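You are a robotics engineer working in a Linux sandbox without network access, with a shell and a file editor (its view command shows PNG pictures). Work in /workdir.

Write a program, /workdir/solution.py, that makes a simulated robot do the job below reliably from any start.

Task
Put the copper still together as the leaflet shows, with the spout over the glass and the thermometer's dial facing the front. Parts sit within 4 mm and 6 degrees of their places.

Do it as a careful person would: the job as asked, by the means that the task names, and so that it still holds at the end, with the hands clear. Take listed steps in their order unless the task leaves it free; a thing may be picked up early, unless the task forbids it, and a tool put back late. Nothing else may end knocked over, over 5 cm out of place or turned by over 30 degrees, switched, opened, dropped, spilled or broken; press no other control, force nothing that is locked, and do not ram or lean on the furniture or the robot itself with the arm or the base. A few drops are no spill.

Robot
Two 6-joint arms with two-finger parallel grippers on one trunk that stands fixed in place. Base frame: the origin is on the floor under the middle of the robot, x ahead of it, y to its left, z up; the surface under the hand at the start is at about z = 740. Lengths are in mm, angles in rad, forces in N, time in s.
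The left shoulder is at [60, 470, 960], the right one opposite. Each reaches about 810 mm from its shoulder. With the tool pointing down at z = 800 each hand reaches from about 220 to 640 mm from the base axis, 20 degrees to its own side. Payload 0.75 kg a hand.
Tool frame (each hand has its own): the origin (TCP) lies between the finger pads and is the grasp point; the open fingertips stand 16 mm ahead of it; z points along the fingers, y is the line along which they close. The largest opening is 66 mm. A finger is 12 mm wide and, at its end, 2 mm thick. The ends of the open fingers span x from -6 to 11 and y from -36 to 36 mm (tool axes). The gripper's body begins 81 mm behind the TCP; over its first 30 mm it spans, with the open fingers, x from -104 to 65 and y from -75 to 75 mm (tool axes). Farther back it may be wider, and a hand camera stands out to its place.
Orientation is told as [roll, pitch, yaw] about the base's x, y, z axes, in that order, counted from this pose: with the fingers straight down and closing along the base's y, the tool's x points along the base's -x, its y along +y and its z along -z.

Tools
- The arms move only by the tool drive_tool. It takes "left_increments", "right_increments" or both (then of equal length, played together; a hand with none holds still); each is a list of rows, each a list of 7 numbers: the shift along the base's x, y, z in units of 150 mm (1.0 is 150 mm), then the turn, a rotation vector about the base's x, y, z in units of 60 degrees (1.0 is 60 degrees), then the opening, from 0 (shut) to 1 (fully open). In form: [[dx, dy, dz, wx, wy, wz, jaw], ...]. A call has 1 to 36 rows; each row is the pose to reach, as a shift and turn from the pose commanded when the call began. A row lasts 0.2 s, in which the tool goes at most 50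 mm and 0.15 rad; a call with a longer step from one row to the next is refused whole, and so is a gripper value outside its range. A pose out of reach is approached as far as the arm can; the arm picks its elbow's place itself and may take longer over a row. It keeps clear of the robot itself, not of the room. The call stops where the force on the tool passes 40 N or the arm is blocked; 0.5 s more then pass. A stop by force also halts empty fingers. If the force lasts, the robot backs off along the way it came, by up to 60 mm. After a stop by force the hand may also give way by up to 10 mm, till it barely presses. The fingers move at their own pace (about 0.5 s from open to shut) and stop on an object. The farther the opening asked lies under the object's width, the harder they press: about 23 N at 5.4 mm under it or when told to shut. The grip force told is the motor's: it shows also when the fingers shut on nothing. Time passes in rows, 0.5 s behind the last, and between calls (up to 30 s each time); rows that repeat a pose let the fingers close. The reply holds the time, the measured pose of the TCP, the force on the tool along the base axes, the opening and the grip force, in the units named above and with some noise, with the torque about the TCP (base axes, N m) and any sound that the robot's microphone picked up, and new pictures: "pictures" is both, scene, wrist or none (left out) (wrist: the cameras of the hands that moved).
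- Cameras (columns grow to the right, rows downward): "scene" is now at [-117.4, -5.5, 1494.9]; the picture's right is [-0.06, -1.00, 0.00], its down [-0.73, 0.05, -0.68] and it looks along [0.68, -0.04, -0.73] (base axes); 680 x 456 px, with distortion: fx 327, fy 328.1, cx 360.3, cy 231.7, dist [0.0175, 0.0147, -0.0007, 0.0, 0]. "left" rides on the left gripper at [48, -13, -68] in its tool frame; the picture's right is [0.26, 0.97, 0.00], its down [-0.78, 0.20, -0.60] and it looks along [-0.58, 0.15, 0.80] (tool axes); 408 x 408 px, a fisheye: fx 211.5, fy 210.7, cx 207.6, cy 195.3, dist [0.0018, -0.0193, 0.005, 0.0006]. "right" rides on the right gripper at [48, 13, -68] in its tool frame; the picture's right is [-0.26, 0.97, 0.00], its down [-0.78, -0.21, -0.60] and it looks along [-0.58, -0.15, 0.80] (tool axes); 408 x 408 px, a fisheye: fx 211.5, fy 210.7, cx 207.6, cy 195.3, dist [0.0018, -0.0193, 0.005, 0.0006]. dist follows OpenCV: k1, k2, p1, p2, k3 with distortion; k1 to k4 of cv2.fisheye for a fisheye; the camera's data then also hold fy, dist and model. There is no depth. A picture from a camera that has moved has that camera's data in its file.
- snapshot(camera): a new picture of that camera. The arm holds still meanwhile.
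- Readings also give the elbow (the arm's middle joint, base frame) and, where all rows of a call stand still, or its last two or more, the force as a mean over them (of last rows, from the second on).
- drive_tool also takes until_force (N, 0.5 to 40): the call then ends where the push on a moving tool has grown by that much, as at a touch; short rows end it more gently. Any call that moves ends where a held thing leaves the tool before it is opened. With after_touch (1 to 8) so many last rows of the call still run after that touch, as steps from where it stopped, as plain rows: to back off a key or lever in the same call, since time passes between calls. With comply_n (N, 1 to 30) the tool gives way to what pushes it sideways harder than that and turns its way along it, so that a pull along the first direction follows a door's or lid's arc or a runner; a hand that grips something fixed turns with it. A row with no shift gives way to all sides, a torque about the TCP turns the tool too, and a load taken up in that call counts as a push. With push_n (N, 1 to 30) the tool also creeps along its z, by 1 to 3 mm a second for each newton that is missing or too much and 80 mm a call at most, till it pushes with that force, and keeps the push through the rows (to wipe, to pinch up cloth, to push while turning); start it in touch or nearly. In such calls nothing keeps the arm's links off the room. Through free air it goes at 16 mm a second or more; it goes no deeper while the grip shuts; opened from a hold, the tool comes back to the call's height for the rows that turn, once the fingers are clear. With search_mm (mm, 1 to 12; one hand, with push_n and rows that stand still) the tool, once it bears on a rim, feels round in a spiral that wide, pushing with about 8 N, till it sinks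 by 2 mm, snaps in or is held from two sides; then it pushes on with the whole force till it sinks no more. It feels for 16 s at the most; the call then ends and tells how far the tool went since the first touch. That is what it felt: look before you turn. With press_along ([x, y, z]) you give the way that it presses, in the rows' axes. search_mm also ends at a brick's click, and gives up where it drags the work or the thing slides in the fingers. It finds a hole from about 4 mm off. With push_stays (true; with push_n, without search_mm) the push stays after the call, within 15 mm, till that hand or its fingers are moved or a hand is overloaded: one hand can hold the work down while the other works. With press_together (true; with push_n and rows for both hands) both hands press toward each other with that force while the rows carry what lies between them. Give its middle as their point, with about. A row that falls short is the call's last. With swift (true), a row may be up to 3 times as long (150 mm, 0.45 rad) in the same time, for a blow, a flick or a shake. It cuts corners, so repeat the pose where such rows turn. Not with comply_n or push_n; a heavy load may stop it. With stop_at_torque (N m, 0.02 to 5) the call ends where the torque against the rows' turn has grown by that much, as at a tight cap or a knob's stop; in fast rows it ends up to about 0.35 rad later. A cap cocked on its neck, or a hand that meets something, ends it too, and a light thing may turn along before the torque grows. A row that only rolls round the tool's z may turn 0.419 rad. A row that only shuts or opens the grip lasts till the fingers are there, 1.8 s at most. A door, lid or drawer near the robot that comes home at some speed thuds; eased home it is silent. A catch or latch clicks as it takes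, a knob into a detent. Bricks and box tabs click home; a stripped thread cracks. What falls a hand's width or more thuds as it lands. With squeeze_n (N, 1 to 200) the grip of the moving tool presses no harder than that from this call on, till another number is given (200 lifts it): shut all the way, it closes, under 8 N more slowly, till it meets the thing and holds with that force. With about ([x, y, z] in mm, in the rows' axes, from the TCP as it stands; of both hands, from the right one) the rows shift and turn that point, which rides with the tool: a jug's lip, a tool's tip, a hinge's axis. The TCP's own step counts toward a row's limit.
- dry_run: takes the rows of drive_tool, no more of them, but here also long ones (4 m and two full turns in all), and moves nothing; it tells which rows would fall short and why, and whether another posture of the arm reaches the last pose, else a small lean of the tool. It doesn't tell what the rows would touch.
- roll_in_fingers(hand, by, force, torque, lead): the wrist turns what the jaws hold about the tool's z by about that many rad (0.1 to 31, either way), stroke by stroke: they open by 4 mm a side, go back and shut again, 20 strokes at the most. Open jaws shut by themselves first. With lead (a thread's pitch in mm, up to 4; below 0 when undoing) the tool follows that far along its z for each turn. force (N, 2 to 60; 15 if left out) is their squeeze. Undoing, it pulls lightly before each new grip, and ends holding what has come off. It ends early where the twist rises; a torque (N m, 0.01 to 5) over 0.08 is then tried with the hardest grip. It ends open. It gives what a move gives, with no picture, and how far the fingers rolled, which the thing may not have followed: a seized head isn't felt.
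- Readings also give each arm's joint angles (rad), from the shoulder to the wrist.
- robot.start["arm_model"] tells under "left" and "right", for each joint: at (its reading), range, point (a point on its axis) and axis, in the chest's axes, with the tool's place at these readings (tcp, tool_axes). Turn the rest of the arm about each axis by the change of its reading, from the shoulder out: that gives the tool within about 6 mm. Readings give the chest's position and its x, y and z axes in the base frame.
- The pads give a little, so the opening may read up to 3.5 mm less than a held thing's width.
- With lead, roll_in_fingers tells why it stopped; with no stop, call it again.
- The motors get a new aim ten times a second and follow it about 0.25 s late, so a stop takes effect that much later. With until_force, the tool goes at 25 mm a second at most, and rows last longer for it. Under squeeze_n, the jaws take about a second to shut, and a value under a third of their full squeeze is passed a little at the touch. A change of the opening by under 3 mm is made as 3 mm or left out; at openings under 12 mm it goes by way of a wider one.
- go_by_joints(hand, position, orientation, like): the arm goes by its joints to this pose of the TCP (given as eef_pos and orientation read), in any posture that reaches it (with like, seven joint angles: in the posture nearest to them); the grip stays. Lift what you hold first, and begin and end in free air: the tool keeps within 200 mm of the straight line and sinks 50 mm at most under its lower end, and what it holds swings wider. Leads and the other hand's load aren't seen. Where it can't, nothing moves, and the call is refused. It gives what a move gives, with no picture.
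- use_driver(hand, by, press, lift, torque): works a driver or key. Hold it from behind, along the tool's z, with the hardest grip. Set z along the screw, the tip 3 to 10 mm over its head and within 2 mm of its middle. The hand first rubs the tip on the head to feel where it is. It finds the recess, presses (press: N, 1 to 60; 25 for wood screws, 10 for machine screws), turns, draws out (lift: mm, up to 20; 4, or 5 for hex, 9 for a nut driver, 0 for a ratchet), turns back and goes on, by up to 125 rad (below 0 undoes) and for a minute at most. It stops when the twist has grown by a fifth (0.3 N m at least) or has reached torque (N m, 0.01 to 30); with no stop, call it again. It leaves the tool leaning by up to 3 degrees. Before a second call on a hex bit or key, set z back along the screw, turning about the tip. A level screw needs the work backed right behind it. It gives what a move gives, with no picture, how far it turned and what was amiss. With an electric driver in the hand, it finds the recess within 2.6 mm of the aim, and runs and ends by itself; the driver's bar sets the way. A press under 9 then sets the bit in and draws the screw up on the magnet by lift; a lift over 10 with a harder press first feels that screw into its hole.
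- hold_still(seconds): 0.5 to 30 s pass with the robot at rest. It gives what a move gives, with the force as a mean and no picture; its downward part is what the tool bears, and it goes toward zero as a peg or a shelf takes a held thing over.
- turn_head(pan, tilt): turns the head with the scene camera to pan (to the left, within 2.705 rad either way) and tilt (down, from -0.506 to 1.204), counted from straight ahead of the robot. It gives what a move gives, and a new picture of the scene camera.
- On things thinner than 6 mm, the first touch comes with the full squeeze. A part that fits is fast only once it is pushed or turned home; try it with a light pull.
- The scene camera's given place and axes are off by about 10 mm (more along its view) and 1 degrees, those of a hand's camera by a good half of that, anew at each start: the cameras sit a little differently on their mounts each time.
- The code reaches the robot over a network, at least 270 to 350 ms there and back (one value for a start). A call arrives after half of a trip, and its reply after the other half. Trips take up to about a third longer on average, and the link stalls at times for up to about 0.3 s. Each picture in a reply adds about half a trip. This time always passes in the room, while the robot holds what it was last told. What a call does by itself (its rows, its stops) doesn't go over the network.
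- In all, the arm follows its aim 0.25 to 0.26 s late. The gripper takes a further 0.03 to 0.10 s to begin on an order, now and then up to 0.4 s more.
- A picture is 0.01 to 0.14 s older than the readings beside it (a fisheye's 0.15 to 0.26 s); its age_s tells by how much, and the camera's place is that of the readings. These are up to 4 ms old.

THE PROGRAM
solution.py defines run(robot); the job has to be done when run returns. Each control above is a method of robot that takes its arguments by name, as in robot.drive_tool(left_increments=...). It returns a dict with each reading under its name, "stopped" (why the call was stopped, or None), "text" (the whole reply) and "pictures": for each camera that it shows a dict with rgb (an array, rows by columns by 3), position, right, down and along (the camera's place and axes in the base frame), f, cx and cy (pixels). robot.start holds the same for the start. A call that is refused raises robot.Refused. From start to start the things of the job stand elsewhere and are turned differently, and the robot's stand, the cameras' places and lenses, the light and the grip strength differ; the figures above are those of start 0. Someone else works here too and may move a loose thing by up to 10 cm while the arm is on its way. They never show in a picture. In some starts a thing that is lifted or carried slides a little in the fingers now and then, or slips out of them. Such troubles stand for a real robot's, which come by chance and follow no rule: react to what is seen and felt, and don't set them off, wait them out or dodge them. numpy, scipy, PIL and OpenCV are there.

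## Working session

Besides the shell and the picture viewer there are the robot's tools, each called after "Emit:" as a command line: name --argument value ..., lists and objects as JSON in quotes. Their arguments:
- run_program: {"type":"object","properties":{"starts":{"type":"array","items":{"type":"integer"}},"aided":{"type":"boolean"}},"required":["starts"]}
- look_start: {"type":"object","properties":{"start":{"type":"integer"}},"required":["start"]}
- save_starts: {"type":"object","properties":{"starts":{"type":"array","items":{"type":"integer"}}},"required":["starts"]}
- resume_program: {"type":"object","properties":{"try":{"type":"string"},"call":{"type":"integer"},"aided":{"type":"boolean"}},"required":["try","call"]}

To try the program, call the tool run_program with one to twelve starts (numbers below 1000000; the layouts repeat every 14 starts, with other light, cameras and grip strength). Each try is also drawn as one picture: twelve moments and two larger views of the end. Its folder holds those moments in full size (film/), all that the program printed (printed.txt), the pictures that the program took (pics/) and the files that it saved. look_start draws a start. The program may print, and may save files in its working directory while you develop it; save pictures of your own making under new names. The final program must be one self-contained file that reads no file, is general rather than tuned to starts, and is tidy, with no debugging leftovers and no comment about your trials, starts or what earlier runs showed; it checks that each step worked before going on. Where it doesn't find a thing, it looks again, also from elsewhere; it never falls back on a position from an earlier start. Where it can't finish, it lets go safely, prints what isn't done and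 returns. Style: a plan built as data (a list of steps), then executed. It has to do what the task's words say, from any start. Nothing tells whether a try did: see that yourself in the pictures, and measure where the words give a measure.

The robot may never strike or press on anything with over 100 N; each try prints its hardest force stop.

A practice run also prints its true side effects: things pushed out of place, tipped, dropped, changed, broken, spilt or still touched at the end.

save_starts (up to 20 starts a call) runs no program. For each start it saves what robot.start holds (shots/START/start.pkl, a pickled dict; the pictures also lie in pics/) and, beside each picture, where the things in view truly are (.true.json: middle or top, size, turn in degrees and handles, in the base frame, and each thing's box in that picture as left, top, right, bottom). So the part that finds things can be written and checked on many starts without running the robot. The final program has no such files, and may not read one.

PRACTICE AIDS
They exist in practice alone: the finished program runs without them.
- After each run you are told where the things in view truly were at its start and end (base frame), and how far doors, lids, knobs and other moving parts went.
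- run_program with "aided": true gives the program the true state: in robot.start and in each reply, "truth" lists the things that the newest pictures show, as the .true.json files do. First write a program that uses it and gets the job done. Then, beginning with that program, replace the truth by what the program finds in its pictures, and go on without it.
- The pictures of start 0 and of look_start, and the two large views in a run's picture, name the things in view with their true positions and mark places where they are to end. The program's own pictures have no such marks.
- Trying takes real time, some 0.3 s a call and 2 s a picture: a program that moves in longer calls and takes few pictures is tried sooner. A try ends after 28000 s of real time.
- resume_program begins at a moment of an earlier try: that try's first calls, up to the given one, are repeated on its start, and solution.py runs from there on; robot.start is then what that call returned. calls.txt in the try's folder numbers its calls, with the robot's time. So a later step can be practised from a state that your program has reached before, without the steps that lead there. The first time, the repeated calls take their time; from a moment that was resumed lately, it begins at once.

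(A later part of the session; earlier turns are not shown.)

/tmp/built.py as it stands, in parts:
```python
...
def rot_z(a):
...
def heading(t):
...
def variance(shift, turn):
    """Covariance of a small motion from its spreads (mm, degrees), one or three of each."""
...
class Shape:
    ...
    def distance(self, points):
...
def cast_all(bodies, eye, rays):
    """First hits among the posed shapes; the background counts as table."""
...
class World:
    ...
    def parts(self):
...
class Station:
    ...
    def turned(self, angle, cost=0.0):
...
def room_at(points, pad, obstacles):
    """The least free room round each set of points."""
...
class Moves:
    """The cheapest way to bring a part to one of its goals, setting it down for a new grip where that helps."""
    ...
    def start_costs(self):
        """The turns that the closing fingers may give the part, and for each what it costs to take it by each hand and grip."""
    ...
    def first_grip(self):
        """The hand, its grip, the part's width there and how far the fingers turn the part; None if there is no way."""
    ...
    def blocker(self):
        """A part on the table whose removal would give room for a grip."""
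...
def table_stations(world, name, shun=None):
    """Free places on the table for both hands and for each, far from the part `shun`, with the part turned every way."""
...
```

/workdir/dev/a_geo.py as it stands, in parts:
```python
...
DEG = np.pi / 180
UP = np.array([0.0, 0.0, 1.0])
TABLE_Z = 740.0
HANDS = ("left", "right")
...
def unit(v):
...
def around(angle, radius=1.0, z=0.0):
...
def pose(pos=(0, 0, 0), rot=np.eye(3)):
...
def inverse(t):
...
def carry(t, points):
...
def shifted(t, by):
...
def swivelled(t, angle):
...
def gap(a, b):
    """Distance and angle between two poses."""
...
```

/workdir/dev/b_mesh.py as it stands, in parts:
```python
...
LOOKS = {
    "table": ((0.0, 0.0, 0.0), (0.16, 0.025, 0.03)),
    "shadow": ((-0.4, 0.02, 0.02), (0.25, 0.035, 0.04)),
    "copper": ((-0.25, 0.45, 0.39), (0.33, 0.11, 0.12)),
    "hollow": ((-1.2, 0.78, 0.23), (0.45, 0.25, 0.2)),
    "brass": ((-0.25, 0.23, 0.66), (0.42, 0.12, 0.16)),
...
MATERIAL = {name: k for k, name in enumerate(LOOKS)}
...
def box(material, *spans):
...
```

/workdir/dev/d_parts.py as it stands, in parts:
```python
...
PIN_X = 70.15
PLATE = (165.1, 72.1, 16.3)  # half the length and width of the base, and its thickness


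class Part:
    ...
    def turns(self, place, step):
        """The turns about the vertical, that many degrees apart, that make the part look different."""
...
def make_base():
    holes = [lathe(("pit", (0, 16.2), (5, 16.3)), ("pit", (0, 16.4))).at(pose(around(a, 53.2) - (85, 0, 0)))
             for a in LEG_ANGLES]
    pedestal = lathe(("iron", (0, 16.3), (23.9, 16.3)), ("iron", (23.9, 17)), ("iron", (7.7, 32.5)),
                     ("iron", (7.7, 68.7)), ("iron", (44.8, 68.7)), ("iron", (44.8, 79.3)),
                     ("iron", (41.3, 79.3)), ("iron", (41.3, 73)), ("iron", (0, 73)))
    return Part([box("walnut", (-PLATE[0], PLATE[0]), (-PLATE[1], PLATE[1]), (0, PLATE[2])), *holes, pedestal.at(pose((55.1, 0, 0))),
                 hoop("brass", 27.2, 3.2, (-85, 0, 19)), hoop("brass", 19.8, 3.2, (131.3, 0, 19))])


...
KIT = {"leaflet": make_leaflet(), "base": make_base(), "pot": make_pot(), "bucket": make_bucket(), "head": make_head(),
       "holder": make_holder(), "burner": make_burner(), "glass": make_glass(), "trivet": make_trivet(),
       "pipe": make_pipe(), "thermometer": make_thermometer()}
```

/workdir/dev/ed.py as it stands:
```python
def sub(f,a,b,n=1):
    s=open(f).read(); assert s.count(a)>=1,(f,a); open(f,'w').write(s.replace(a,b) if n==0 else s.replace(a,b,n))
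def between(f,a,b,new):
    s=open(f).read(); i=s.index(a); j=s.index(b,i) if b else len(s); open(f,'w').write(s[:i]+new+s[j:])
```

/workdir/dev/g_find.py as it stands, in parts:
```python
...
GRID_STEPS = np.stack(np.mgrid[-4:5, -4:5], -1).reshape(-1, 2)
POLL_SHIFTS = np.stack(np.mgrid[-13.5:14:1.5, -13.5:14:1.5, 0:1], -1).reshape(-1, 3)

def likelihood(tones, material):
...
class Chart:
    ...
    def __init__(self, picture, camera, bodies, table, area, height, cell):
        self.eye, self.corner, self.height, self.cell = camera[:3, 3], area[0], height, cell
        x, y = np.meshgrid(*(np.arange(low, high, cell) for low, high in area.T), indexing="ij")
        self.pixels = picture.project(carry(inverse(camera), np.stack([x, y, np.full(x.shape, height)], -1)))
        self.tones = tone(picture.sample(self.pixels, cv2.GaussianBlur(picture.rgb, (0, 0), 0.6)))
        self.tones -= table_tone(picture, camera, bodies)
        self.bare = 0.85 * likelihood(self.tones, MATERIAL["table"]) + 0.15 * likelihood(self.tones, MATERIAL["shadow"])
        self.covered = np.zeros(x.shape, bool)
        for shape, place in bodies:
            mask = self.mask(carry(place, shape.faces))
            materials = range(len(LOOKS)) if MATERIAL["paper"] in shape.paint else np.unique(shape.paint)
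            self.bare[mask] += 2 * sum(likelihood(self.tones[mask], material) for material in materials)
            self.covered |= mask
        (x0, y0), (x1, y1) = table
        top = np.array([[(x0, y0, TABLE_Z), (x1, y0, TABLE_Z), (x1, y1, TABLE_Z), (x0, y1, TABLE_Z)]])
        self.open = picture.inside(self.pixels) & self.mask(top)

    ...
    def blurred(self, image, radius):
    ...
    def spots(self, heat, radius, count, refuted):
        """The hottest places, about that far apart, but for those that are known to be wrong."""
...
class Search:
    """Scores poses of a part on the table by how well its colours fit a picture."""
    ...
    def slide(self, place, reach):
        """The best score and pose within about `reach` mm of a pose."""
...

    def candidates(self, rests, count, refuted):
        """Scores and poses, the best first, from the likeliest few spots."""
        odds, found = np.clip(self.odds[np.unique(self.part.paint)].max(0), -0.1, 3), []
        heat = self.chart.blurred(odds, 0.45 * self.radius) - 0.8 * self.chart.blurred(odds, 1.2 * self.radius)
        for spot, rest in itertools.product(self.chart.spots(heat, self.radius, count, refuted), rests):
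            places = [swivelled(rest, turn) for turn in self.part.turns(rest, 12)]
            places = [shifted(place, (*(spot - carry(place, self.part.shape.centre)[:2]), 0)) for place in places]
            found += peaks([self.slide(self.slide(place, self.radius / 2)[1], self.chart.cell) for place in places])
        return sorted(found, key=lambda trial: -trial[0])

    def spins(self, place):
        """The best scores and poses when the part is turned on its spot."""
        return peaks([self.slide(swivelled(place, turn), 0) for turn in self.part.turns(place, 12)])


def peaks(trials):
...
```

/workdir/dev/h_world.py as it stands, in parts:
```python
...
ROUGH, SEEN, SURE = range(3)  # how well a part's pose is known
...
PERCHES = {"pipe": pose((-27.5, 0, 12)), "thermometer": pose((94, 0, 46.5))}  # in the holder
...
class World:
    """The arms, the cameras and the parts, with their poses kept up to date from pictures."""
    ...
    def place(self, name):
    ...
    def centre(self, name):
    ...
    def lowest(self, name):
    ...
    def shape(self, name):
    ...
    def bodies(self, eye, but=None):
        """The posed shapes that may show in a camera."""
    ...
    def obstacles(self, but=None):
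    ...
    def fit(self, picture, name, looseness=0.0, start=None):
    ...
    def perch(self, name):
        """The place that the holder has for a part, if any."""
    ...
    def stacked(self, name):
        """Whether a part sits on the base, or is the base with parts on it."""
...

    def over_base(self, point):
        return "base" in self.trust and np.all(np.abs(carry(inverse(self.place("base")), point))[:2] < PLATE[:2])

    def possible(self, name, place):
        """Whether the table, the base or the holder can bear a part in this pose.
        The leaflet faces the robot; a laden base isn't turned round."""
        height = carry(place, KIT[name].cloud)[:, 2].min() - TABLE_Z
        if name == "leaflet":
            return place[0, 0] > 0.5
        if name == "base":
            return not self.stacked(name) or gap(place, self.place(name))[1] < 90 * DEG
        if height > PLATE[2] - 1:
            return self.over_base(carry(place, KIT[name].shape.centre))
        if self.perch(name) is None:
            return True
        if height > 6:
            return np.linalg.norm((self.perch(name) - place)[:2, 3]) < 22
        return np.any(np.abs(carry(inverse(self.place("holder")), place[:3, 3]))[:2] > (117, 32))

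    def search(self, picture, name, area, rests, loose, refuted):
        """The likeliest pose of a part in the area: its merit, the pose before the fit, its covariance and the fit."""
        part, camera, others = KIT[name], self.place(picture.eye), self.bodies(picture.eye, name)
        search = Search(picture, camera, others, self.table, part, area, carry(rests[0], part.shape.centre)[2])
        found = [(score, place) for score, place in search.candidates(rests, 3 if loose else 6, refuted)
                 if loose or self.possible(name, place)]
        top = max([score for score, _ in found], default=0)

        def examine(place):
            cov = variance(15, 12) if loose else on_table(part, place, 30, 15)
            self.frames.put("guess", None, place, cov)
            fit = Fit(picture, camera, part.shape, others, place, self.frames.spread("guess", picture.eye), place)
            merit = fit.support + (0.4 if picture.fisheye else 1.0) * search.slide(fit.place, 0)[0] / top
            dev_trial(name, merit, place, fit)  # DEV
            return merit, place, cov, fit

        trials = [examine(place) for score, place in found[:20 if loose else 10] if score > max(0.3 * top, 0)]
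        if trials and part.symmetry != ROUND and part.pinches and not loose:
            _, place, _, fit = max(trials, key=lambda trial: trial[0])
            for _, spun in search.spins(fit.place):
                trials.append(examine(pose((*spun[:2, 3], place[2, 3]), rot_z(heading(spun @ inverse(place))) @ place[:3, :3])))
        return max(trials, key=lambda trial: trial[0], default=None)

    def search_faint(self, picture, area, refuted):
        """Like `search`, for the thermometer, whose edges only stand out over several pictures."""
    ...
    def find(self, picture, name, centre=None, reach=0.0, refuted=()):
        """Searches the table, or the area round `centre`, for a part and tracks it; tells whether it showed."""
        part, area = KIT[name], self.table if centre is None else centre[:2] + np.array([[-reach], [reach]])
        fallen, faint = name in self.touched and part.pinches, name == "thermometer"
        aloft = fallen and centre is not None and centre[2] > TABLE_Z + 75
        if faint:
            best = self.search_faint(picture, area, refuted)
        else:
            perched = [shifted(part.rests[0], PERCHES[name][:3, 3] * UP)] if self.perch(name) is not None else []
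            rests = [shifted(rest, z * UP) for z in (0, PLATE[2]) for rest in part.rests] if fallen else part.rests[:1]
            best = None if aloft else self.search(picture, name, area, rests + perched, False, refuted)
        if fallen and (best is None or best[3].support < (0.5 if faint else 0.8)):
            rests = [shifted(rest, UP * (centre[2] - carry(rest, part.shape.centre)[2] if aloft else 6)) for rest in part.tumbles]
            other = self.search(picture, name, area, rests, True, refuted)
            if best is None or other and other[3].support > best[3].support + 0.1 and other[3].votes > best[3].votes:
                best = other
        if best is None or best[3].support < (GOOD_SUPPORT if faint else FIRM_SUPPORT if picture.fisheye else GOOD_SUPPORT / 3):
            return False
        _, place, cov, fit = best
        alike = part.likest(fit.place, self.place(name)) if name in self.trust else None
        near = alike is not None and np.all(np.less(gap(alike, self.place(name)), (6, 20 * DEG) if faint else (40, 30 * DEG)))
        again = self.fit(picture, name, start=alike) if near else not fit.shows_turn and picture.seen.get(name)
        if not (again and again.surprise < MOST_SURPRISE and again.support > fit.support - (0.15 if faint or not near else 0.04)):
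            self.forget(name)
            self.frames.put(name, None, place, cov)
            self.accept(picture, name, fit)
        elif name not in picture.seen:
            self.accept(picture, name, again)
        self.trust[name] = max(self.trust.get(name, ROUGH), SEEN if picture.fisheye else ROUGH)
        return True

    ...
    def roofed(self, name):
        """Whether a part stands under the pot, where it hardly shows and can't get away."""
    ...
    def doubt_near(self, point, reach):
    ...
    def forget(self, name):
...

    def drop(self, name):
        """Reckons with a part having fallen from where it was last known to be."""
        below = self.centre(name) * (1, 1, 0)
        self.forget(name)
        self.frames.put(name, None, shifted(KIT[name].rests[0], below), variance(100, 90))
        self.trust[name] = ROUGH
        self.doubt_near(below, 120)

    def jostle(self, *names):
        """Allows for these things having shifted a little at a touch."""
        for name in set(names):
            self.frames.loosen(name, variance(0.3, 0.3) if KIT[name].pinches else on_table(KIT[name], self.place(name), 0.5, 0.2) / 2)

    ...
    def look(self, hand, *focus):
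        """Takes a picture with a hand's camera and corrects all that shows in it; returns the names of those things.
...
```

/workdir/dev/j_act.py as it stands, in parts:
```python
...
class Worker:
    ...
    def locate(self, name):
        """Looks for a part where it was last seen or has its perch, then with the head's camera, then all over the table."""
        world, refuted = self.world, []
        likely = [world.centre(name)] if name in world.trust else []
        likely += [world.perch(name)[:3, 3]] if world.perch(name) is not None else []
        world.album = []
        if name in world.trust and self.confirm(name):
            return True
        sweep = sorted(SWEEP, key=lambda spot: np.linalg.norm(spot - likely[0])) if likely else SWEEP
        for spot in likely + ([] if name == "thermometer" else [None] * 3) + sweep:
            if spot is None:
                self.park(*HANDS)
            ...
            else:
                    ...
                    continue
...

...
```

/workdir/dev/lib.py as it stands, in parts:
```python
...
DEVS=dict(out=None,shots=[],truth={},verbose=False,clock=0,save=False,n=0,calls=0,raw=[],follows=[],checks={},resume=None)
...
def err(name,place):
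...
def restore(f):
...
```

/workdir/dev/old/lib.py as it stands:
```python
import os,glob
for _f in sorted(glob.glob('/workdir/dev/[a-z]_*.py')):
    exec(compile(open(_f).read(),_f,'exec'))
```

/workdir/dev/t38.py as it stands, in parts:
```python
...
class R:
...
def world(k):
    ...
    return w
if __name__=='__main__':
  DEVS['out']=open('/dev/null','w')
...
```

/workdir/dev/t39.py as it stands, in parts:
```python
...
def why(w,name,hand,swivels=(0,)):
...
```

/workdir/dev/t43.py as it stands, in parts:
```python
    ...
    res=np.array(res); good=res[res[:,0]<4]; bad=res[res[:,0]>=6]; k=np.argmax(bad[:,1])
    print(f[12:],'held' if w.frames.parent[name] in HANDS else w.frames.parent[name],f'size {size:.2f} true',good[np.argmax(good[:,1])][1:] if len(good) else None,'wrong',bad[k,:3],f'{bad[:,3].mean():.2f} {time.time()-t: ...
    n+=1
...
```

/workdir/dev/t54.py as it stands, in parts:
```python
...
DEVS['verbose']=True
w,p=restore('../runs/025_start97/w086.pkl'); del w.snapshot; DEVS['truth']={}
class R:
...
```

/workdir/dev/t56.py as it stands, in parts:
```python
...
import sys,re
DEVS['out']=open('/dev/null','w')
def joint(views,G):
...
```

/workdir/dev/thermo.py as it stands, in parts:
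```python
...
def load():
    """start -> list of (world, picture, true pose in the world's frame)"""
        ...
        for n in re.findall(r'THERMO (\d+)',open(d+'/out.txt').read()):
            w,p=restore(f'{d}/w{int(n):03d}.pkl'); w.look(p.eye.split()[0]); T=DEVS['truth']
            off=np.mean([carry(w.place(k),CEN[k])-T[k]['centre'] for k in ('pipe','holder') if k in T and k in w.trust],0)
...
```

```bash
cd /workdir/dev; cat > /tmp/e3.py <<'EOF'
from ed import *
sub('d_parts.py','PLATE = (165.1, 72.1, 16.3)  # half the length and width of the base, and its thickness\n','')
sub('d_parts.py','box("walnut", (-PLATE[0], PLATE[0]), (-PLATE[1], PLATE[1]), (0, PLATE[2]))','box("walnut", (-165.1, 165.1), (-72.1, 72.1), (0, 16.3))')
between('g_find.py','        for shape, place in bodies:\n            mask','        (x0, y0), (x1, y1) = table','''        for shape, place in bodies:
            for paint in np.unique(shape.paint):
                mask = self.mask(carry(place, shape.faces[shape.paint == paint]))
                materials = range(len(LOOKS)) if paint == MATERIAL["paper"] else [paint]
                self.bare[mask] += 2 * sum(likelihood(self.tones[mask], material) for material in materials)
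                self.covered |= mask
''')
between('g_find.py','    def candidates(self, rests','    def spins(self','''    def footings(self, spot, bearers):
        """The places on the line of sight through a spot where the table or one of the `bearers` would bear the part."""
        eye, sky, lifts = self.chart.eye, np.r_[spot, 1e4], np.arange(0, 180, 2.0)
        middles = spot + np.outer(lifts / (eye[2] - self.chart.height), eye[:2] - spot)
        soles = middles[:, None] + self.radius * SOLE
        rays = unit(np.c_[soles.reshape(-1, 2), np.full(soles[..., 0].size, TABLE_Z)] - sky)
        ground = np.maximum(sky[2] + cast_all(bearers, sky, rays)[0] * rays[:, 2] - TABLE_Z, 0).reshape(len(lifts), -1)
        steps, points = np.nonzero(np.abs(ground - lifts[:, None]) <= 1)
        first = np.unique(lifts[steps] // 14, return_index=True)[1]
        return np.c_[middles[steps], ground[steps, points]][first]

    def candidates(self, rests, count, refuted, bearers):
        """Scores and poses, the best first, from the likeliest few spots."""
        odds, found = np.clip(self.odds[np.unique(self.part.paint)].max(0), -0.1, 3), []
        heat = self.chart.blurred(odds, 0.45 * self.radius) - 0.8 * self.chart.blurred(odds, 1.2 * self.radius)
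        feet = [foot for spot in self.chart.spots(heat, self.radius, count, refuted) for foot in self.footings(spot, bearers)]
        for foot, rest in itertools.product(feet, rests):
            places = [swivelled(rest, turn) for turn in self.part.turns(rest, 12)]
            places = [shifted(place, foot - carry(place, self.part.shape.centre) * (1, 1, 0)) for place in places]
            found += peaks([self.slide(self.slide(place, self.radius / 2)[1], self.chart.cell) for place in places])
        return sorted(found, key=lambda trial: -trial[0])

''')
sub('g_find.py','POLL_SHIFTS =','SOLE = np.array([(0, 0), *(around(a, 0.5)[:2] for a in np.arange(6) * 60 * DEG)])  # under a part, in shares of its radius\nPOLL_SHIFTS =')
between('h_world.py','    def over_base(self','        top = max([score','''    def possible(self, name, place):
        """Whether the table or the holder can bear a part in this pose. The leaflet faces the robot; a laden base isn't turned round."""
        if name == "leaflet":
            return place[0, 0] > 0.5
        if name == "base" and self.stacked(name):
            return gap(place, self.place(name))[1] < 90 * DEG
        if self.perch(name) is None or self.fallen(name):
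            return True
        if carry(place, KIT[name].cloud)[:, 2].min() > TABLE_Z + 6:
            return np.linalg.norm((self.perch(name) - place)[:2, 3]) < 22
        return np.any(np.abs(carry(inverse(self.place("holder")), place[:3, 3]))[:2] > (117, 32))

    def fallen(self, name):
        """Whether a part may have tipped over or come to lie on something."""
        return name in self.touched and len(KIT[name].pinches) > 0

    def search(self, picture, name, area, rests, loose, refuted, bearers=()):
        """The likeliest pose of a part in the area: its merit, the pose before the fit, its covariance and the fit."""
        part, camera, others = KIT[name], self.place(picture.eye), self.bodies(picture.eye, name)
        search = Search(picture, camera, others, self.table, part, area, carry(rests[0], part.shape.centre)[2])
        found = [(score, place) for score, place in search.candidates(rests, 3 if loose else 6, refuted, bearers)
                 if self.possible(name, place)]
''')
between('h_world.py','        fallen, faint = name in','        if best is None or best[3].support < (GOOD_SUPPORT if faint','''        fallen, faint = self.fallen(name), name == "thermometer"
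        aloft = fallen and centre is not None and centre[2] > TABLE_Z + 75
        bearers = self.obstacles(name) if fallen and not aloft else ()
        if faint:
            best = self.search_faint(picture, area, refuted)
        else:
            perched = [shifted(part.rests[0], PERCHES[name][:3, 3] * UP)] if self.perch(name) is not None else []
            rests = part.rests if fallen else part.rests[:1]
            best = None if aloft else self.search(picture, name, area, rests + perched, False, refuted, bearers)
        if fallen and (best is None or best[3].support < (0.5 if faint else 0.8)):
            rests = [shifted(rest, UP * (centre[2] - carry(rest, part.shape.centre)[2] if aloft else 6)) for rest in part.tumbles]
            other = self.search(picture, name, area, rests, True, refuted, bearers)
            if best is None or other and other[3].support > best[3].support + 0.1 and other[3].votes > best[3].votes:
                best = other
''')
EOF
PYTHONPATH=. python /tmp/e3.py; grep -n "def cast_all" -A12 b_mesh.py; grep -n "def around" -A3 a_geo.py
cat > t62.py <<'EOF'
# re-run find on saved pictures: t62.py run name n n n   (searches round the true place, on the table)
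from lib import *
import sys
DEVS['out']=sys.stdout; DEVS['verbose']=int(os.environ.get('V',0))
d=glob.glob('../runs/'+sys.argv[1].replace('_','_start'))[0]; name=sys.argv[2]
for n in sys.argv[3:]:
    w,p=restore(f'{d}/w{int(n):03d}.pkl'); h=p.eye.split()[0]; out=DEVS['out']; DEVS['out']=open('/dev/null','w')
    c=np.r_[DEVS['truth'][name]['centre'][:2],TABLE_Z]+(30,-20,0); w.forget(name)
    if h in HANDS: w.look(h)
    DEVS['out']=out; t=time.time(); ok=w.find(p,name,c if h in HANDS else None,150)
    print(n,h,ok,f'{time.time()-t:.1f}s',ok and (f'{p.seen[name].support:.2f}',err(name,w.place(name))))
EOF
python t62.py 027_121 burner 34 35 36 37 38; python t62.py 027_119 trivet 55 56 57 58 59 60 61 62
```

```text
25:def around(angle, radius=1.0, z=0.0):
26-    return np.array([radius * np.cos(angle), radius * np.sin(angle), z])
27-
28-
34 left True 3.1s ('0.74', '[-1.  -2.9  0.2] yaw -0.0 tilt 0.0/0')
35 left True 3.6s ('0.77', '[-1.7 -3.   0.2] yaw 0.0 tilt 0.0/0')
36 left True 0.9s ('0.90', '[-0.5 -2.5  0.2] yaw 0.0 tilt 0.0/0')
37 left True 0.8s ('0.80', '[-1.  -2.7  0.2] yaw 0.0 tilt 0.0/0')
38 scene True 2.5s ('0.76', '[ 1.4 -2.3  0.2] yaw -0.0 tilt 0.0/0')
55 right True 14.0s ('0.86', '[ 2.6  1.8 -0.9] yaw 0.5 tilt 6.1/6')
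56 right True 14.2s ('0.81', '[ 2.2  2.3 -1.1] yaw 0.1 tilt 6.2/6')
57 right True 18.3s ('0.78', '[ 2.3  1.4 -0.3] yaw -0.1 tilt 5.9/6')
58 left True 13.6s ('0.83', '[ 2.2  1.5 -0.6] yaw -0.2 tilt 5.1/6')
59 left True 11.7s ('0.88', '[ 2.1  1.2 -0.9] yaw -0.1 tilt 5.0/6')
60 right True 17.5s ('0.77', '[ 2.1  1.9 -0.3] yaw -0.1 tilt 5.8/6')
61 right True 15.5s ('0.86', '[ 2.4  1.7 -0.7] yaw -0.2 tilt 5.4/6')
62 right True 17.2s ('0.68', '[ 2.7  2.1 -0.4] yaw -0.1 tilt 5.5/6')
```

```bash
cd /workdir/dev; awk '/^INJECT/{n++} n>=1' ../runs/027_start120/out.txt | grep -E "^   #" | cut -c1-110 | sed -n 1,14p; python t62.py 027_120 burner 43 44 45 46 47 48 49; python t62.py 027_123 pot 62 63 64 65 66 67 68
```

```text
   #40 c106 l left 0.91/0.2 base 0.85/0.8 hold 0.88/0.3 buck 0.79/0.8~v0 pipe 0.94/0.2v10 pot 0.75/0.5v16 triv
   #41 c108 l left 0.92/0.2 base 0.79/0.7 buck 0.91/0.7~v0 pot 0.60/0.1v5 triv 0.86/0.2 burner [-137.5 -289.4 
   #42 c110 l left 0.78/0.4 base 0.89/0.8 buck 0.93/0.9~v0 burner [-137.5 -289.4  -77. ] yaw 0.0 tilt 0.0/85
   #43 c112 l left 0.75/0.5 base 0.91/0.6 buck 0.83/0.4v8
   #44 c114 s base 0.71/0.2 pot 0.48/0.2~v-6 buck 0.80/0.2~v0 head 0.57/0.1 hold 0.72/0.1 glas 0.72/0.2 triv 0
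   #45 c116 r righ 0.90/0.2 burner [ 413.3 -827.9  -71. ] yaw -3.0 tilt 90.0/85
   #46 c118 r righ 0.87/0.2 hold 0.53/0.6 pipe 0.87/0.7v23 ther 0.81/0.2v3 burner [ 413.4 -827.9  -71. ] yaw -
   #47 c120 s base 0.71/0.1 pot 0.48/0.2~v-6 buck 0.79/0.2~v0 head 0.55/0.1 hold 0.77/0.1 glas 0.74/0.2 triv 0
   #48 c122 r righ 0.89/0.2 burner [ 412.9 -830.3  -71. ] yaw -2.0 tilt 90.0/85
   #49 c124 r righ 0.86/0.2 hold 0.53/0.7~ pipe 0.94/0.6v23 ther 0.79/0.2v5 burner [ 412.9 -830.2  -71. ] yaw 
   #50 c126 s base 0.71/0.1 pot 0.46/0.2~v-7 buck 0.79/0.2~v0 head 0.53/0.1 hold 0.74/0.1 glas 0.74/0.2 triv 0
   #51 c128 r righ 0.89/0.2 burner [ 413.2 -830.2  -71. ] yaw -2.1 tilt 90.0/85
   #52 c130 r righ 0.87/0.2 hold 0.56/0.5 pipe 0.92/0.5v22 ther 0.81/0.3v7 burner [ 413.2 -830.2  -71. ] yaw -
   #53 c132 r righ 0.88/0.3 base 0.83/0.5 buck 0.90/0.5~v0 pot 0.92/0.1v11
43 left False 1.7s False
44 scene True 3.2s ('0.48', '[ 412.3 -825.6  -71. ] yaw -13.5 tilt 90.0/85')
45 right False 0.1s False
46 right False 0.1s False
47 scene True 3.1s ('0.47', '[ 412.8 -830.7  -71. ] yaw -2.4 tilt 90.0/85')
48 right False 0.1s False
49 right False 0.1s False
62 left True 25.9s ('0.74', '[-8.2  5.8  0.5] yaw 0.9 tilt 0.2/0')
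63 right True 26.7s ('0.67', '[-6.9  2.9  3.5] yaw 0.8 tilt 0.1/0')
64 right True 26.5s ('0.63', '[-7.7  4.9  0.8] yaw 0.2 tilt 0.2/0')
65 left True 28.7s ('0.74', '[-8.2  5.9  0.7] yaw 0.5 tilt 0.6/0')
66 right True 30.3s ('0.82', '[-8.1  6.   0.6] yaw 1.0 tilt 0.4/0')
67 right True 30.0s ('0.81', '[-7.   6.3  0.9] yaw 0.7 tilt 0.3/0')
68 left False 17.5s False
```

```bash
cd /workdir/dev; N=$(awk '/^INJECT/{n++} n>=1' ../runs/027_start120/out.txt | grep -E "^   #[0-9]+ c[0-9]+ l .*(pot 0\.[0-9]+/[0-9.]+v|POT)" | head -7 | grep -o '^   #[0-9]*' | tr -d ' #'); python t62.py 027_120 burner $N
```

```text
40 left True 1.1s ('0.80', '[ 67.8 123.2 -77. ] yaw -0.0 tilt 0.0/85')
41 left False 2.4s False
54 left True 4.4s ('0.76', '[ 8.5 -2.4 -3.5] yaw 6.1 tilt 84.3/85')
59 left True 0.9s ('0.88', '[ 60.8 -71.2 -71. ] yaw 54.6 tilt 90.0/85')
60 left False 1.9s False
61 left False 3.0s False
65 left True 0.7s ('0.83', '[24.6  0.4 16.6] yaw -6.0 tilt 90.0/85')
```

```bash
cd /workdir/dev; cat > t63.py <<'EOF'
# why no grip in a saved state: t63.py run name
from t39 import *
d=glob.glob('../runs/'+sys.argv[1].replace('_','_start'))[0]; name=sys.argv[2]
for f in sorted(glob.glob(d+'/c*.pkl'))[::-1]:
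    worker=pickle.load(open(f,'rb'))[0]; w=worker.world
    if name in w.trust: break
T=pickle.load(open(f,'rb'))[3]; DEVS['truth']=T; DEVS['out']=sys.stdout
print(f,err(name,w.place(name)),w.place(name)[:3], {n:w.centre(n)[:2].round().tolist() for n in w.parts()})
for h in HANDS: print(h); why(w,name,h,KIT[name].swivels/DEG)
EOF
python t63.py 027_116 thermometer | cut -c1-330; python t63.py 027_125 pipe | cut -c1-330
```

```text
../runs/027_start116/c489.pkl [-4.2 -1.5  0.1] yaw -0.1 tilt 90.8/90 [[   0.9    0.    -0.5  689.5]
 [  -0.5   -0.    -0.9 -144.8]
 [  -0.     1.    -0.   745.9]] {'leaflet': [844.0, -67.0], 'base': [440.0, -24.0], 'pot': [524.0, -34.0], 'bucket': [367.0, -17.0], 'head': [525.0, -35.0], 'holder': [652.0, -321.0], 'burner': [526.0, -33.0], 'glass': [310.0, -12.0], 'trivet': [522.0, -31.0], 'pipe': [456.0, -26.0], 'thermometer': [694.0, -138.0]}
left
  -23.7 sw 14.0 w33 tilt 9 joint 2 -0.21 table 9.3 at [  5.3 -24.5  16. ] q [-0.8  1.4  0.2  0.1  1.7 -2.9]
  -23.7 sw 14.0 w33 tilt 9 joint 2 -0.21 table 9.0 at [-6.1 25.  16. ] q [-0.8  1.4  0.2  0.1  1.7  0.2]
  -23.7 sw 14.0 w33 tilt 9 joint 2 -0.21 table 9.0 at [  5.3 -24.5  16. ] q [-0.8  1.4  0.2  0.1  1.7 -2.7]
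  -23.7 sw 14.0 w33 tilt 9 joint 2 -0.21 table 8.5 at [ 5.3 24.5 16. ] q [-0.8  1.4  0.2 -0.1  1.6  2.1]
  -23.7 sw 14.0 w33 tilt 9 joint 2 -0.21 table 5.9 at [  5.3 -24.5  16. ] q [-0.8  1.4  0.2  0.1  1.7 -2.9]
  -23.7 sw 14.0 w33 tilt 9 joint 2 -0.21 table 5.7 at [-6.1 25.  16. ] q [-0.8  1.4  0.2  0.1  1.7  0.2]
  -23.7 sw 14.0 w33 tilt 9 joint 2 -0.21 table 5.6 at [  5.3 -24.5  16. ] q [-0.8  1.4  0.2  0.1  1.7 -2.7]
right
  -6.5 sw -14.0 w33 tilt 40 joint 1 0.06 holder -4.0 at [-6.1 25.  16. ] q [ 0.5  1.2  0.8 -0.3  0.5 -2.7]
  -6.6 sw 14.0 w33 tilt 39 joint 1 0.02 holder -4.1 at [  5.3 -24.5  16. ] q [ 0.5  1.2  0.7 -0.3  0.6  0.5]
  -6.6 sw 14.0 w33 tilt 39 joint 1 0.03 holder -4.1 at [  5.3 -24.5  16. ] q [ 0.5  1.2  0.7 -0.3  0.5  0.5]
  -6.6 sw -14.0 w33 tilt 40 joint 1 0.04 holder -4.1 at [  5.3 -24.5  16. ] q [ 0.5  1.2  0.8 -0.3  0.5  0.5]
  -6.7 sw 0.0 w33 tilt 40 joint 1 0.05 holder -4.2 at [-6.1 25.  16. ] q [ 0.5  1.2  0.8 -0.3  0.5 -2.7]
  -6.7 sw 0.0 w33 tilt 40 joint 1 0.04 holder -4.2 at [  5.3 -24.5  16. ] q [ 0.5  1.2  0.8 -0.3  0.5  0.5]
  -6.7 sw 14.0 w33 tilt 40 joint 1 0.02 holder -4.2 at [  5.3 -24.5  16. ] q [ 0.4  1.2  0.7  0.4  0.6 -0.6]
../runs/027_start125/c449.pkl [ 9.  11.1  0.6] yaw 1.2 tilt 90.3/93 [[   0.3   -0.     0.9  571.1]
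 [  -0.9   -0.     0.3 -154.5]
 [  -0.    -1.    -0.   748.8]] {'leaflet': [822.0, -17.0], 'base': [354.0, -65.0], 'pot': [364.0, 20.0], 'bucket': [345.0, -140.0], 'head': [364.0, 20.0], 'holder': [660.0, -268.0], 'burner': [364.0, 21.0], 'glass': [339.0, -196.0], 'trivet': [364.0, 23.0], 'pipe': [616.0, -139.0], 'thermometer': [641.0, -405.0]}
left
  -25.1 sw 0.0 w13 tilt 6 joint 2 -0.23 table 8.8 at [  5.3 -14.5  16. ] q [-0.8  1.4  0.2  0.1  1.5 -1.1]
  -25.1 sw 0.0 w13 tilt 6 joint 2 -0.23 table 14.8 at [  5.3 -14.5  16. ] q [-0.8  1.4  0.2  0.1  1.6 -1.1]
  -25.1 sw 0.0 w13 tilt 44 joint 2 -0.23 table -8.9 at [ 4.4 16.5 16. ] q [-0.7  1.4  0.2 -0.3  2.2  1.8]
  -25.1 sw 0.0 w13 tilt 43 joint 2 -0.23 table -12.0 at [ -5.3 -16.5  16. ] q [-0.8  1.4  0.2  0.   2.3 -1.2]
  -25.1 sw 0.0 w13 tilt 43 joint 2 -0.23 table -11.6 at [ 4.4 16.5 16. ] q [-0.8  1.4  0.2  0.   2.3  1.9]
  -25.1 sw 0.0 w13 tilt 43 joint 2 -0.23 leaflet -8.9 at [ 5.3 14.5 16. ] q [-0.7  1.4  0.2 -0.5  2.   2. ]
  -25.1 sw 0.0 w13 tilt 43 joint 2 -0.23 leaflet -4.9 at [  5.3 -14.5  16. ] q [-0.6  1.4  0.2 -0.7  1.8  2.2]
right
  -10.2 sw 0.0 w12 tilt 43 joint 1 -0.05 table -7.7 at [ 5.1 14.5 16. ] q [ 0.3  1.3  0.6  0.8  1.1 -1.8]
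  -10.7 sw 0.0 w12 tilt 35 joint 1 -0.04 table -8.2 at [ 5.1 14.5 16. ] q [ 0.4  1.3  0.6  0.6  1.1 -1.6]
  -10.7 sw 0.0 w12 tilt 28 joint 1 -0.07 table -8.2 at [ 5.1 14.5 16. ] q [ 0.4  1.3  0.5  0.4  1.2 -1.5]
  -11.4 sw 0.0 w12 tilt 28 joint 1 -0.07 table -8.9 at [ -5.3 -16.   16. ] q [0.4 1.3 0.5 0.4 1.2 1.6]
  -11.4 sw 0.0 w12 tilt 35 joint 1 -0.05 table -8.9 at [ -5.3 -16.   16. ] q [0.4 1.3 0.6 0.6 1.1 1.5]
  -13.5 sw 0.0 w12 tilt 20 joint 1 -0.05 table -11.0 at [ 4.4 16.  16. ] q [ 0.6  1.3  0.5 -0.1  1.1 -1.1]
  -13.5 sw 0.0 w12 tilt 20 joint 1 -0.01 table -11.0 at [ -5.3 -16.   16. ] q [ 0.5  1.2  0.5 -0.1  1.1  2. ]
```

```bash
cd /workdir/dev; sed -n 26,60p t38.py; echo ----; cat t46.py | head -30; python - <<'EOF'
from t38 import *
np.set_printoptions(precision=0)
for k in range(14):
    w=world(k); print(k,' '.join(f"{n[:3]}{w.centre(n)[0]:.0f},{w.centre(n)[1]:.0f}"+(f"/{heading(w.place(n))/DEG:.0f}" if n in('base','holder') else '') for n in KIT if n in w.trust and n!='pipe'), 'tz',round(w.centre('thermometer')[2]) if 'thermometer' in w.trust else '')
EOF
```

```text
  DEVS['out']=open('/dev/null','w')
  import lib,io
  for k in map(int,sys.argv[1:]):
    w=world(k); line=[]; t=time.time()
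    for s in PLAN[1:-1]:
        if s.name not in w.trust: line.append(s.name+' ?'); continue
        DEVS['out']=io.StringIO(); g=s.goals[0]; m=Moves(w,s.name,s.goals+[g.turned(a,REGRIP_COST+abs(a)) for a in np.arange(-150,181,30)*DEG if g.loose and a],lambda:table_stations(w,s.name)); c=m.first_grip(); o=DEVS['out'].getvalue().split()
        if c is None: line.append('BLOCKER '+str(m.blocker()))
        line.append(f"{s.name[:4]} {o[2][0]} {o[4]}"+('' if o[4]==o[6] else '!')+('' if o[4]==o[8][:-1] else '*')+f" w{float(o[10]):.0f} t{o[-1]}")
        w.frames.put(s.name,'base',s.goals[0].local,variance(1,1))
    print(k,'|'.join(line),f'{time.time()-t:.0f}s',flush=True)
----
# which shifted places have no grip at all
from t38 import *
DEVS['out']=open('/dev/null','w')
L=pickle.load(open('layouts.pkl','rb')); w=World(R(0))
for n in sys.argv[1:]:
    bad=[];tot=0;worst=[]
    for k in range(14):
        t=[t for t in L[k].values() if NAMES.get(t['name'])==n][0]; P=true_pose(t)[1]
        if n=='pipe' or n=='thermometer' and P[2,3]>780: P=P.copy()
        for a in np.arange(0,360,45)*DEG:
            Q=shifted(P,around(a,100)); tot+=1
            d=min(np.linalg.norm((Q[:3,3]-SHOULDER[h])[:2]) for h in HANDS)
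            if d<600 and Q[0,3]>330: continue
            w.frames.put(n,None,Q,variance(1,1)); w.trust={n:SURE}
            c=Moves(w,n).start_costs()[1].min()
            if not np.isfinite(c): bad.append(f'{k}:({Q[0,3]:.0f},{Q[1,3]:.0f})d{d:.0f}')
            else: worst.append(d)
    print(n,len(bad),'/',tot,'farthest ok %.0f'%max(worst),' '.join(bad),flush=True)
0 bas359,-82/87 pot454,178 buc442,-356 hea617,353 hol645,-305/-85 bur326,295 gla383,-504 tri711,192 the799,-394 tz 753
1 bas458,39/-27 pot462,324 buc747,-346 hea564,474 hol613,-273/-92 bur593,364 gla419,-256 tri751,336 the609,-367 tz 778
2 bas452,-56/0 pot322,326 buc445,-262 hea725,322 hol640,-284/-80 bur623,147 gla404,-383 tri526,309 the706,-367 tz 766
3 bas481,89/161 pot315,359 buc457,-133 hea756,501 hol612,-230/-93 bur552,271 gla500,-302 tri581,391 the597,-479 tz 753
4 bas446,-23/174 pot482,225 buc516,-263 hea517,395 hol656,-320/-92 bur780,299 gla539,-379 tri656,232 the610,-480 tz 746
5 bas338,20/90 pot457,272 buc348,-241 hea630,454 hol638,-245/-72 bur432,481 gla457,-381 tri646,229 the667,-335 tz 778
6 bas436,13/10 pot414,221 buc408,-232 hea626,455 hol624,-283/-86 bur558,316 gla416,-419 tri679,274 the792,-389 tz 753
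7 bas423,-60/-160 pot407,306 buc493,-321 hea737,382 hol662,-336/-108 bur532,132 gla471,-509 tri651,236 the633,-477 tz 746
8 bas377,28/-2 pot440,310 buc484,-152 hea649,513 hol650,-213/-91 bur432,461 gla544,-252 tri679,289 the642,-344 tz 766
9 bas451,-3/-151 pot388,275 buc323,-254 hea404,523 hol618,-321/-107 bur714,337 gla517,-371 tri607,231 the642,-468 tz 746
10 bas470,-5/0 pot410,226 buc399,-285 hea618,483 hol596,-283/-86 bur348,368 gla515,-407 tri646,315 the650,-432 tz 746
11 bas351,-121/-76 pot356,269 buc628,-50 hea510,298 hol602,-258/-108 bur514,487 gla376,-435 tri626,106 the524,-476 tz 753
12 bas395,-114/-59 pot383,198 buc736,-341 hea613,396 hol593,-246/-91 bur449,331 gla443,-387 tri589,178 the660,-305 tz 746
13 bas346,-73/-98 pot329,238 buc311,-387 hea513,339 hol647,-280/-104 bur652,-91 gla457,-424 tri618,169 the626,-415 tz 766
```

```bash
cd /workdir/dev; grep -c footings g_find.py; cat ../solution.py; cat > /tmp/e4.py <<'EOF'
from ed import *
between('h_world.py','    def drop(self, name):','    def jostle(','''    def drop(self, name):
        """Reckons with a part having fallen straight down from where it was last known to be."""
        place, falls = self.place(name), np.arange(0, max(self.lowest(name) - TABLE_Z, 0) + 2, 2.0)
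        room = room_at(carry(place, KIT[name].coarse) - falls[:, None, None] * UP, 0, self.obstacles(name))
        self.forget(name)
        self.frames.put(name, None, shifted(place, -falls[np.argmax(room < 2)] * UP), variance(100, 90))
        self.trust[name] = ROUGH
        self.doubt_near(self.centre(name), 120)

''')
between('h_world.py','        again = self.fit(picture, name, start=alike)','            self.forget(name)\n            self.frames.put(name, None, place, cov)','''        again = self.fit(picture, name, start=alike) if near else picture.seen.get(name)
        favour = 0.15 if faint or not (near or fit.shows_turn) else 0.04
        if not (again and again.surprise < MOST_SURPRISE and again.support > fit.support - favour):
''')
sub('j_act.py','''        world, refuted = self.world, []
        likely =''','''        world, refuted = self.world, []
        if name in world.trust and world.roofed(name):
            world.trust[name] = SURE
            return True
        likely =''')
EOF
PYTHONPATH=. python /tmp/e4.py; grep -n "alike = " -B4 -A12 h_world.py
```

```text
2
import sys
sys.path.insert(0,'/workdir/dev')
import lib
def run(robot):
    lib.dev_run(robot,resume=None)
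255-                best = other
256-        if best is None or best[3].support < (GOOD_SUPPORT if faint else FIRM_SUPPORT if picture.fisheye else GOOD_SUPPORT / 3):
257-            return False
258-        _, place, cov, fit = best
259:        alike = part.likest(fit.place, self.place(name)) if name in self.trust else None
260-        near = alike is not None and np.all(np.less(gap(alike, self.place(name)), (6, 20 * DEG) if faint else (40, 30 * DEG)))
261-        again = self.fit(picture, name, start=alike) if near else picture.seen.get(name)
262-        favour = 0.15 if faint or not (near or fit.shows_turn) else 0.04
263-        if not (again and again.surprise < MOST_SURPRISE and again.support > fit.support - favour):
264-            self.forget(name)
265-            self.frames.put(name, None, place, cov)
266-            self.accept(picture, name, fit)
267-        elif name not in picture.seen:
268-            self.accept(picture, name, again)
269-        self.trust[name] = max(self.trust.get(name, ROUGH), SEEN if picture.fisheye else ROUGH)
270-        return True
271-
```

```bash
cd /workdir/dev; cat > /tmp/e5.py <<'EOF'
from ed import *
between('h_world.py','        again = self.fit(picture, name, start=alike)','            self.forget(name)\n            self.frames.put(name, None, place, cov)','''        again = self.fit(picture, name, start=alike) if near else picture.seen.get(name)
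        if again and (near or not fit.shows_turn):
            holds = again.surprise < MOST_SURPRISE and again.support > fit.support - (0.15 if faint or not near else 0.04)
        else:
            holds = again and fallen and again.votes > fit.votes
        if not holds:
''')
EOF
PYTHONPATH=. python /tmp/e5.py
cat > t64.py <<'EOF'
# offline feasibility on made-up layouts like the known ones: t64.py first last
from t38 import *
import io
L=[world(k) for k in range(14)]
def made_up(seed):
    r=np.random.default_rng(seed); w=World(R(0)); src=lambda:L[r.integers(14)]
    def free(n,P): return room_at(carry(P,KIT[n].coarse*(1,1,1))[None]+(0,0,0),0,[o for o in w.obstacles() if o[0] is not KIT['pipe'].shape or n!='holder'] )
    def clear(n,P,gapmm):
        pts=carry(P,KIT[n].coarse); return all(s.distance(carry(inverse(Q),pts)).min()>gapmm and np.linalg.norm((carry(Q,s.centre)-carry(P,KIT[n].shape.centre))[:2])>30 for s,Q in w.obstacles())
    def put(n,P): w.frames.put(n,None,P,variance(1,1)); w.trust[n]=SURE
    put('leaflet',pose((r.uniform(714,830),r.uniform(-116,96),TABLE_Z),rot_z(r.uniform(-4,4)*DEG)))
    for n in ('holder','base','pot','bucket','head','trivet','glass','burner','thermometer'):
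        for _ in range(300):
            s=src()
            if n not in s.trust: continue
            P=s.place(n); c=s.centre(n)
            if n=='thermometer' and P[2,3]>780: P=w.perch(n); break
            P=shifted(swivelled(P,r.uniform(-8,8)*DEG if n=='holder' else r.uniform(0,2*np.pi)),(*r.normal(0,15 if n=='holder' else 28,2),0))
            if n!='holder': P=shifted(P,(c-carry(swivelled(P,0),KIT[n].shape.centre)+np.r_[r.normal(0,25,2),0])*(1,1,0))
            if clear(n,P,14 if n=='thermometer' else 24): break
        put(n,P)
        if n=='holder': put('pipe',w.perch('pipe'))
    return w
def moves_for(w,s):
    g=s.goals[0]; return Moves(w,s.name,s.goals+[g.turned(a,REGRIP_COST+abs(a)) for a in np.arange(-150,181,30)*DEG if g.loose and a],lambda:table_stations(w,s.name))
if __name__=='__main__':
  for k in range(int(sys.argv[1]),int(sys.argv[2])):
    w=made_up(k); line=[]
    for s in PLAN[1:-1]:
        DEVS['out']=io.StringIO(); m=moves_for(w,s); c=m.first_grip()
        if c is None:
            st=np.isfinite(m.start_costs()[1]).any(); b=m.blocker(); p=w.centre(s.name)
            line.append(f"{s.name}@{p[0]:.0f},{p[1]:.0f},{p[2]:.0f} {'goal' if st else 'start'} blocker={b}")
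        w.frames.put(s.name,'base',s.goals[0].local,variance(1,1))
    print(k,f"base {w.centre('base')[0]:.0f},{w.centre('base')[1]:.0f}/{heading(w.place('base'))/DEG:.0f}",'; '.join(line) or 'ok',flush=True)
EOF
(timeout 560 python t64.py 0 100 > /tmp/a.txt 2>&1 &) ; timeout 560 python t64.py 100 200 > /tmp/b.txt 2>&1; cat /tmp/a.txt /tmp/b.txt | grep -c ok; cat /tmp/a.txt /tmp/b.txt | grep -v "ok$" | cut -c1-170
```

```text
21
7 base 493,98/97 pipe@597,-231,799 goal blocker=None
9 base 419,30/-29 thermometer@810,-431,753 start blocker=None
12 base 451,-44/41 thermometer@857,-404,753 start blocker=None
102 base 493,-59/17 thermometer@813,-435,753 start blocker=None
103 base 358,-89/73 thermometer@775,-419,753 goal blocker=None
104 base 484,29/122 pipe@637,-224,799 goal blocker=None
107 base 513,28/-4 glass@532,-363,764 goal blocker=None; thermometer@798,-422,753 start blocker=None
108 base 437,0/136 pipe@661,-306,799 goal blocker=None
112 base 367,-107/-179 thermometer@812,-385,753 start blocker=None
114 base 441,0/34 trivet@790,311,769 start blocker=None
```

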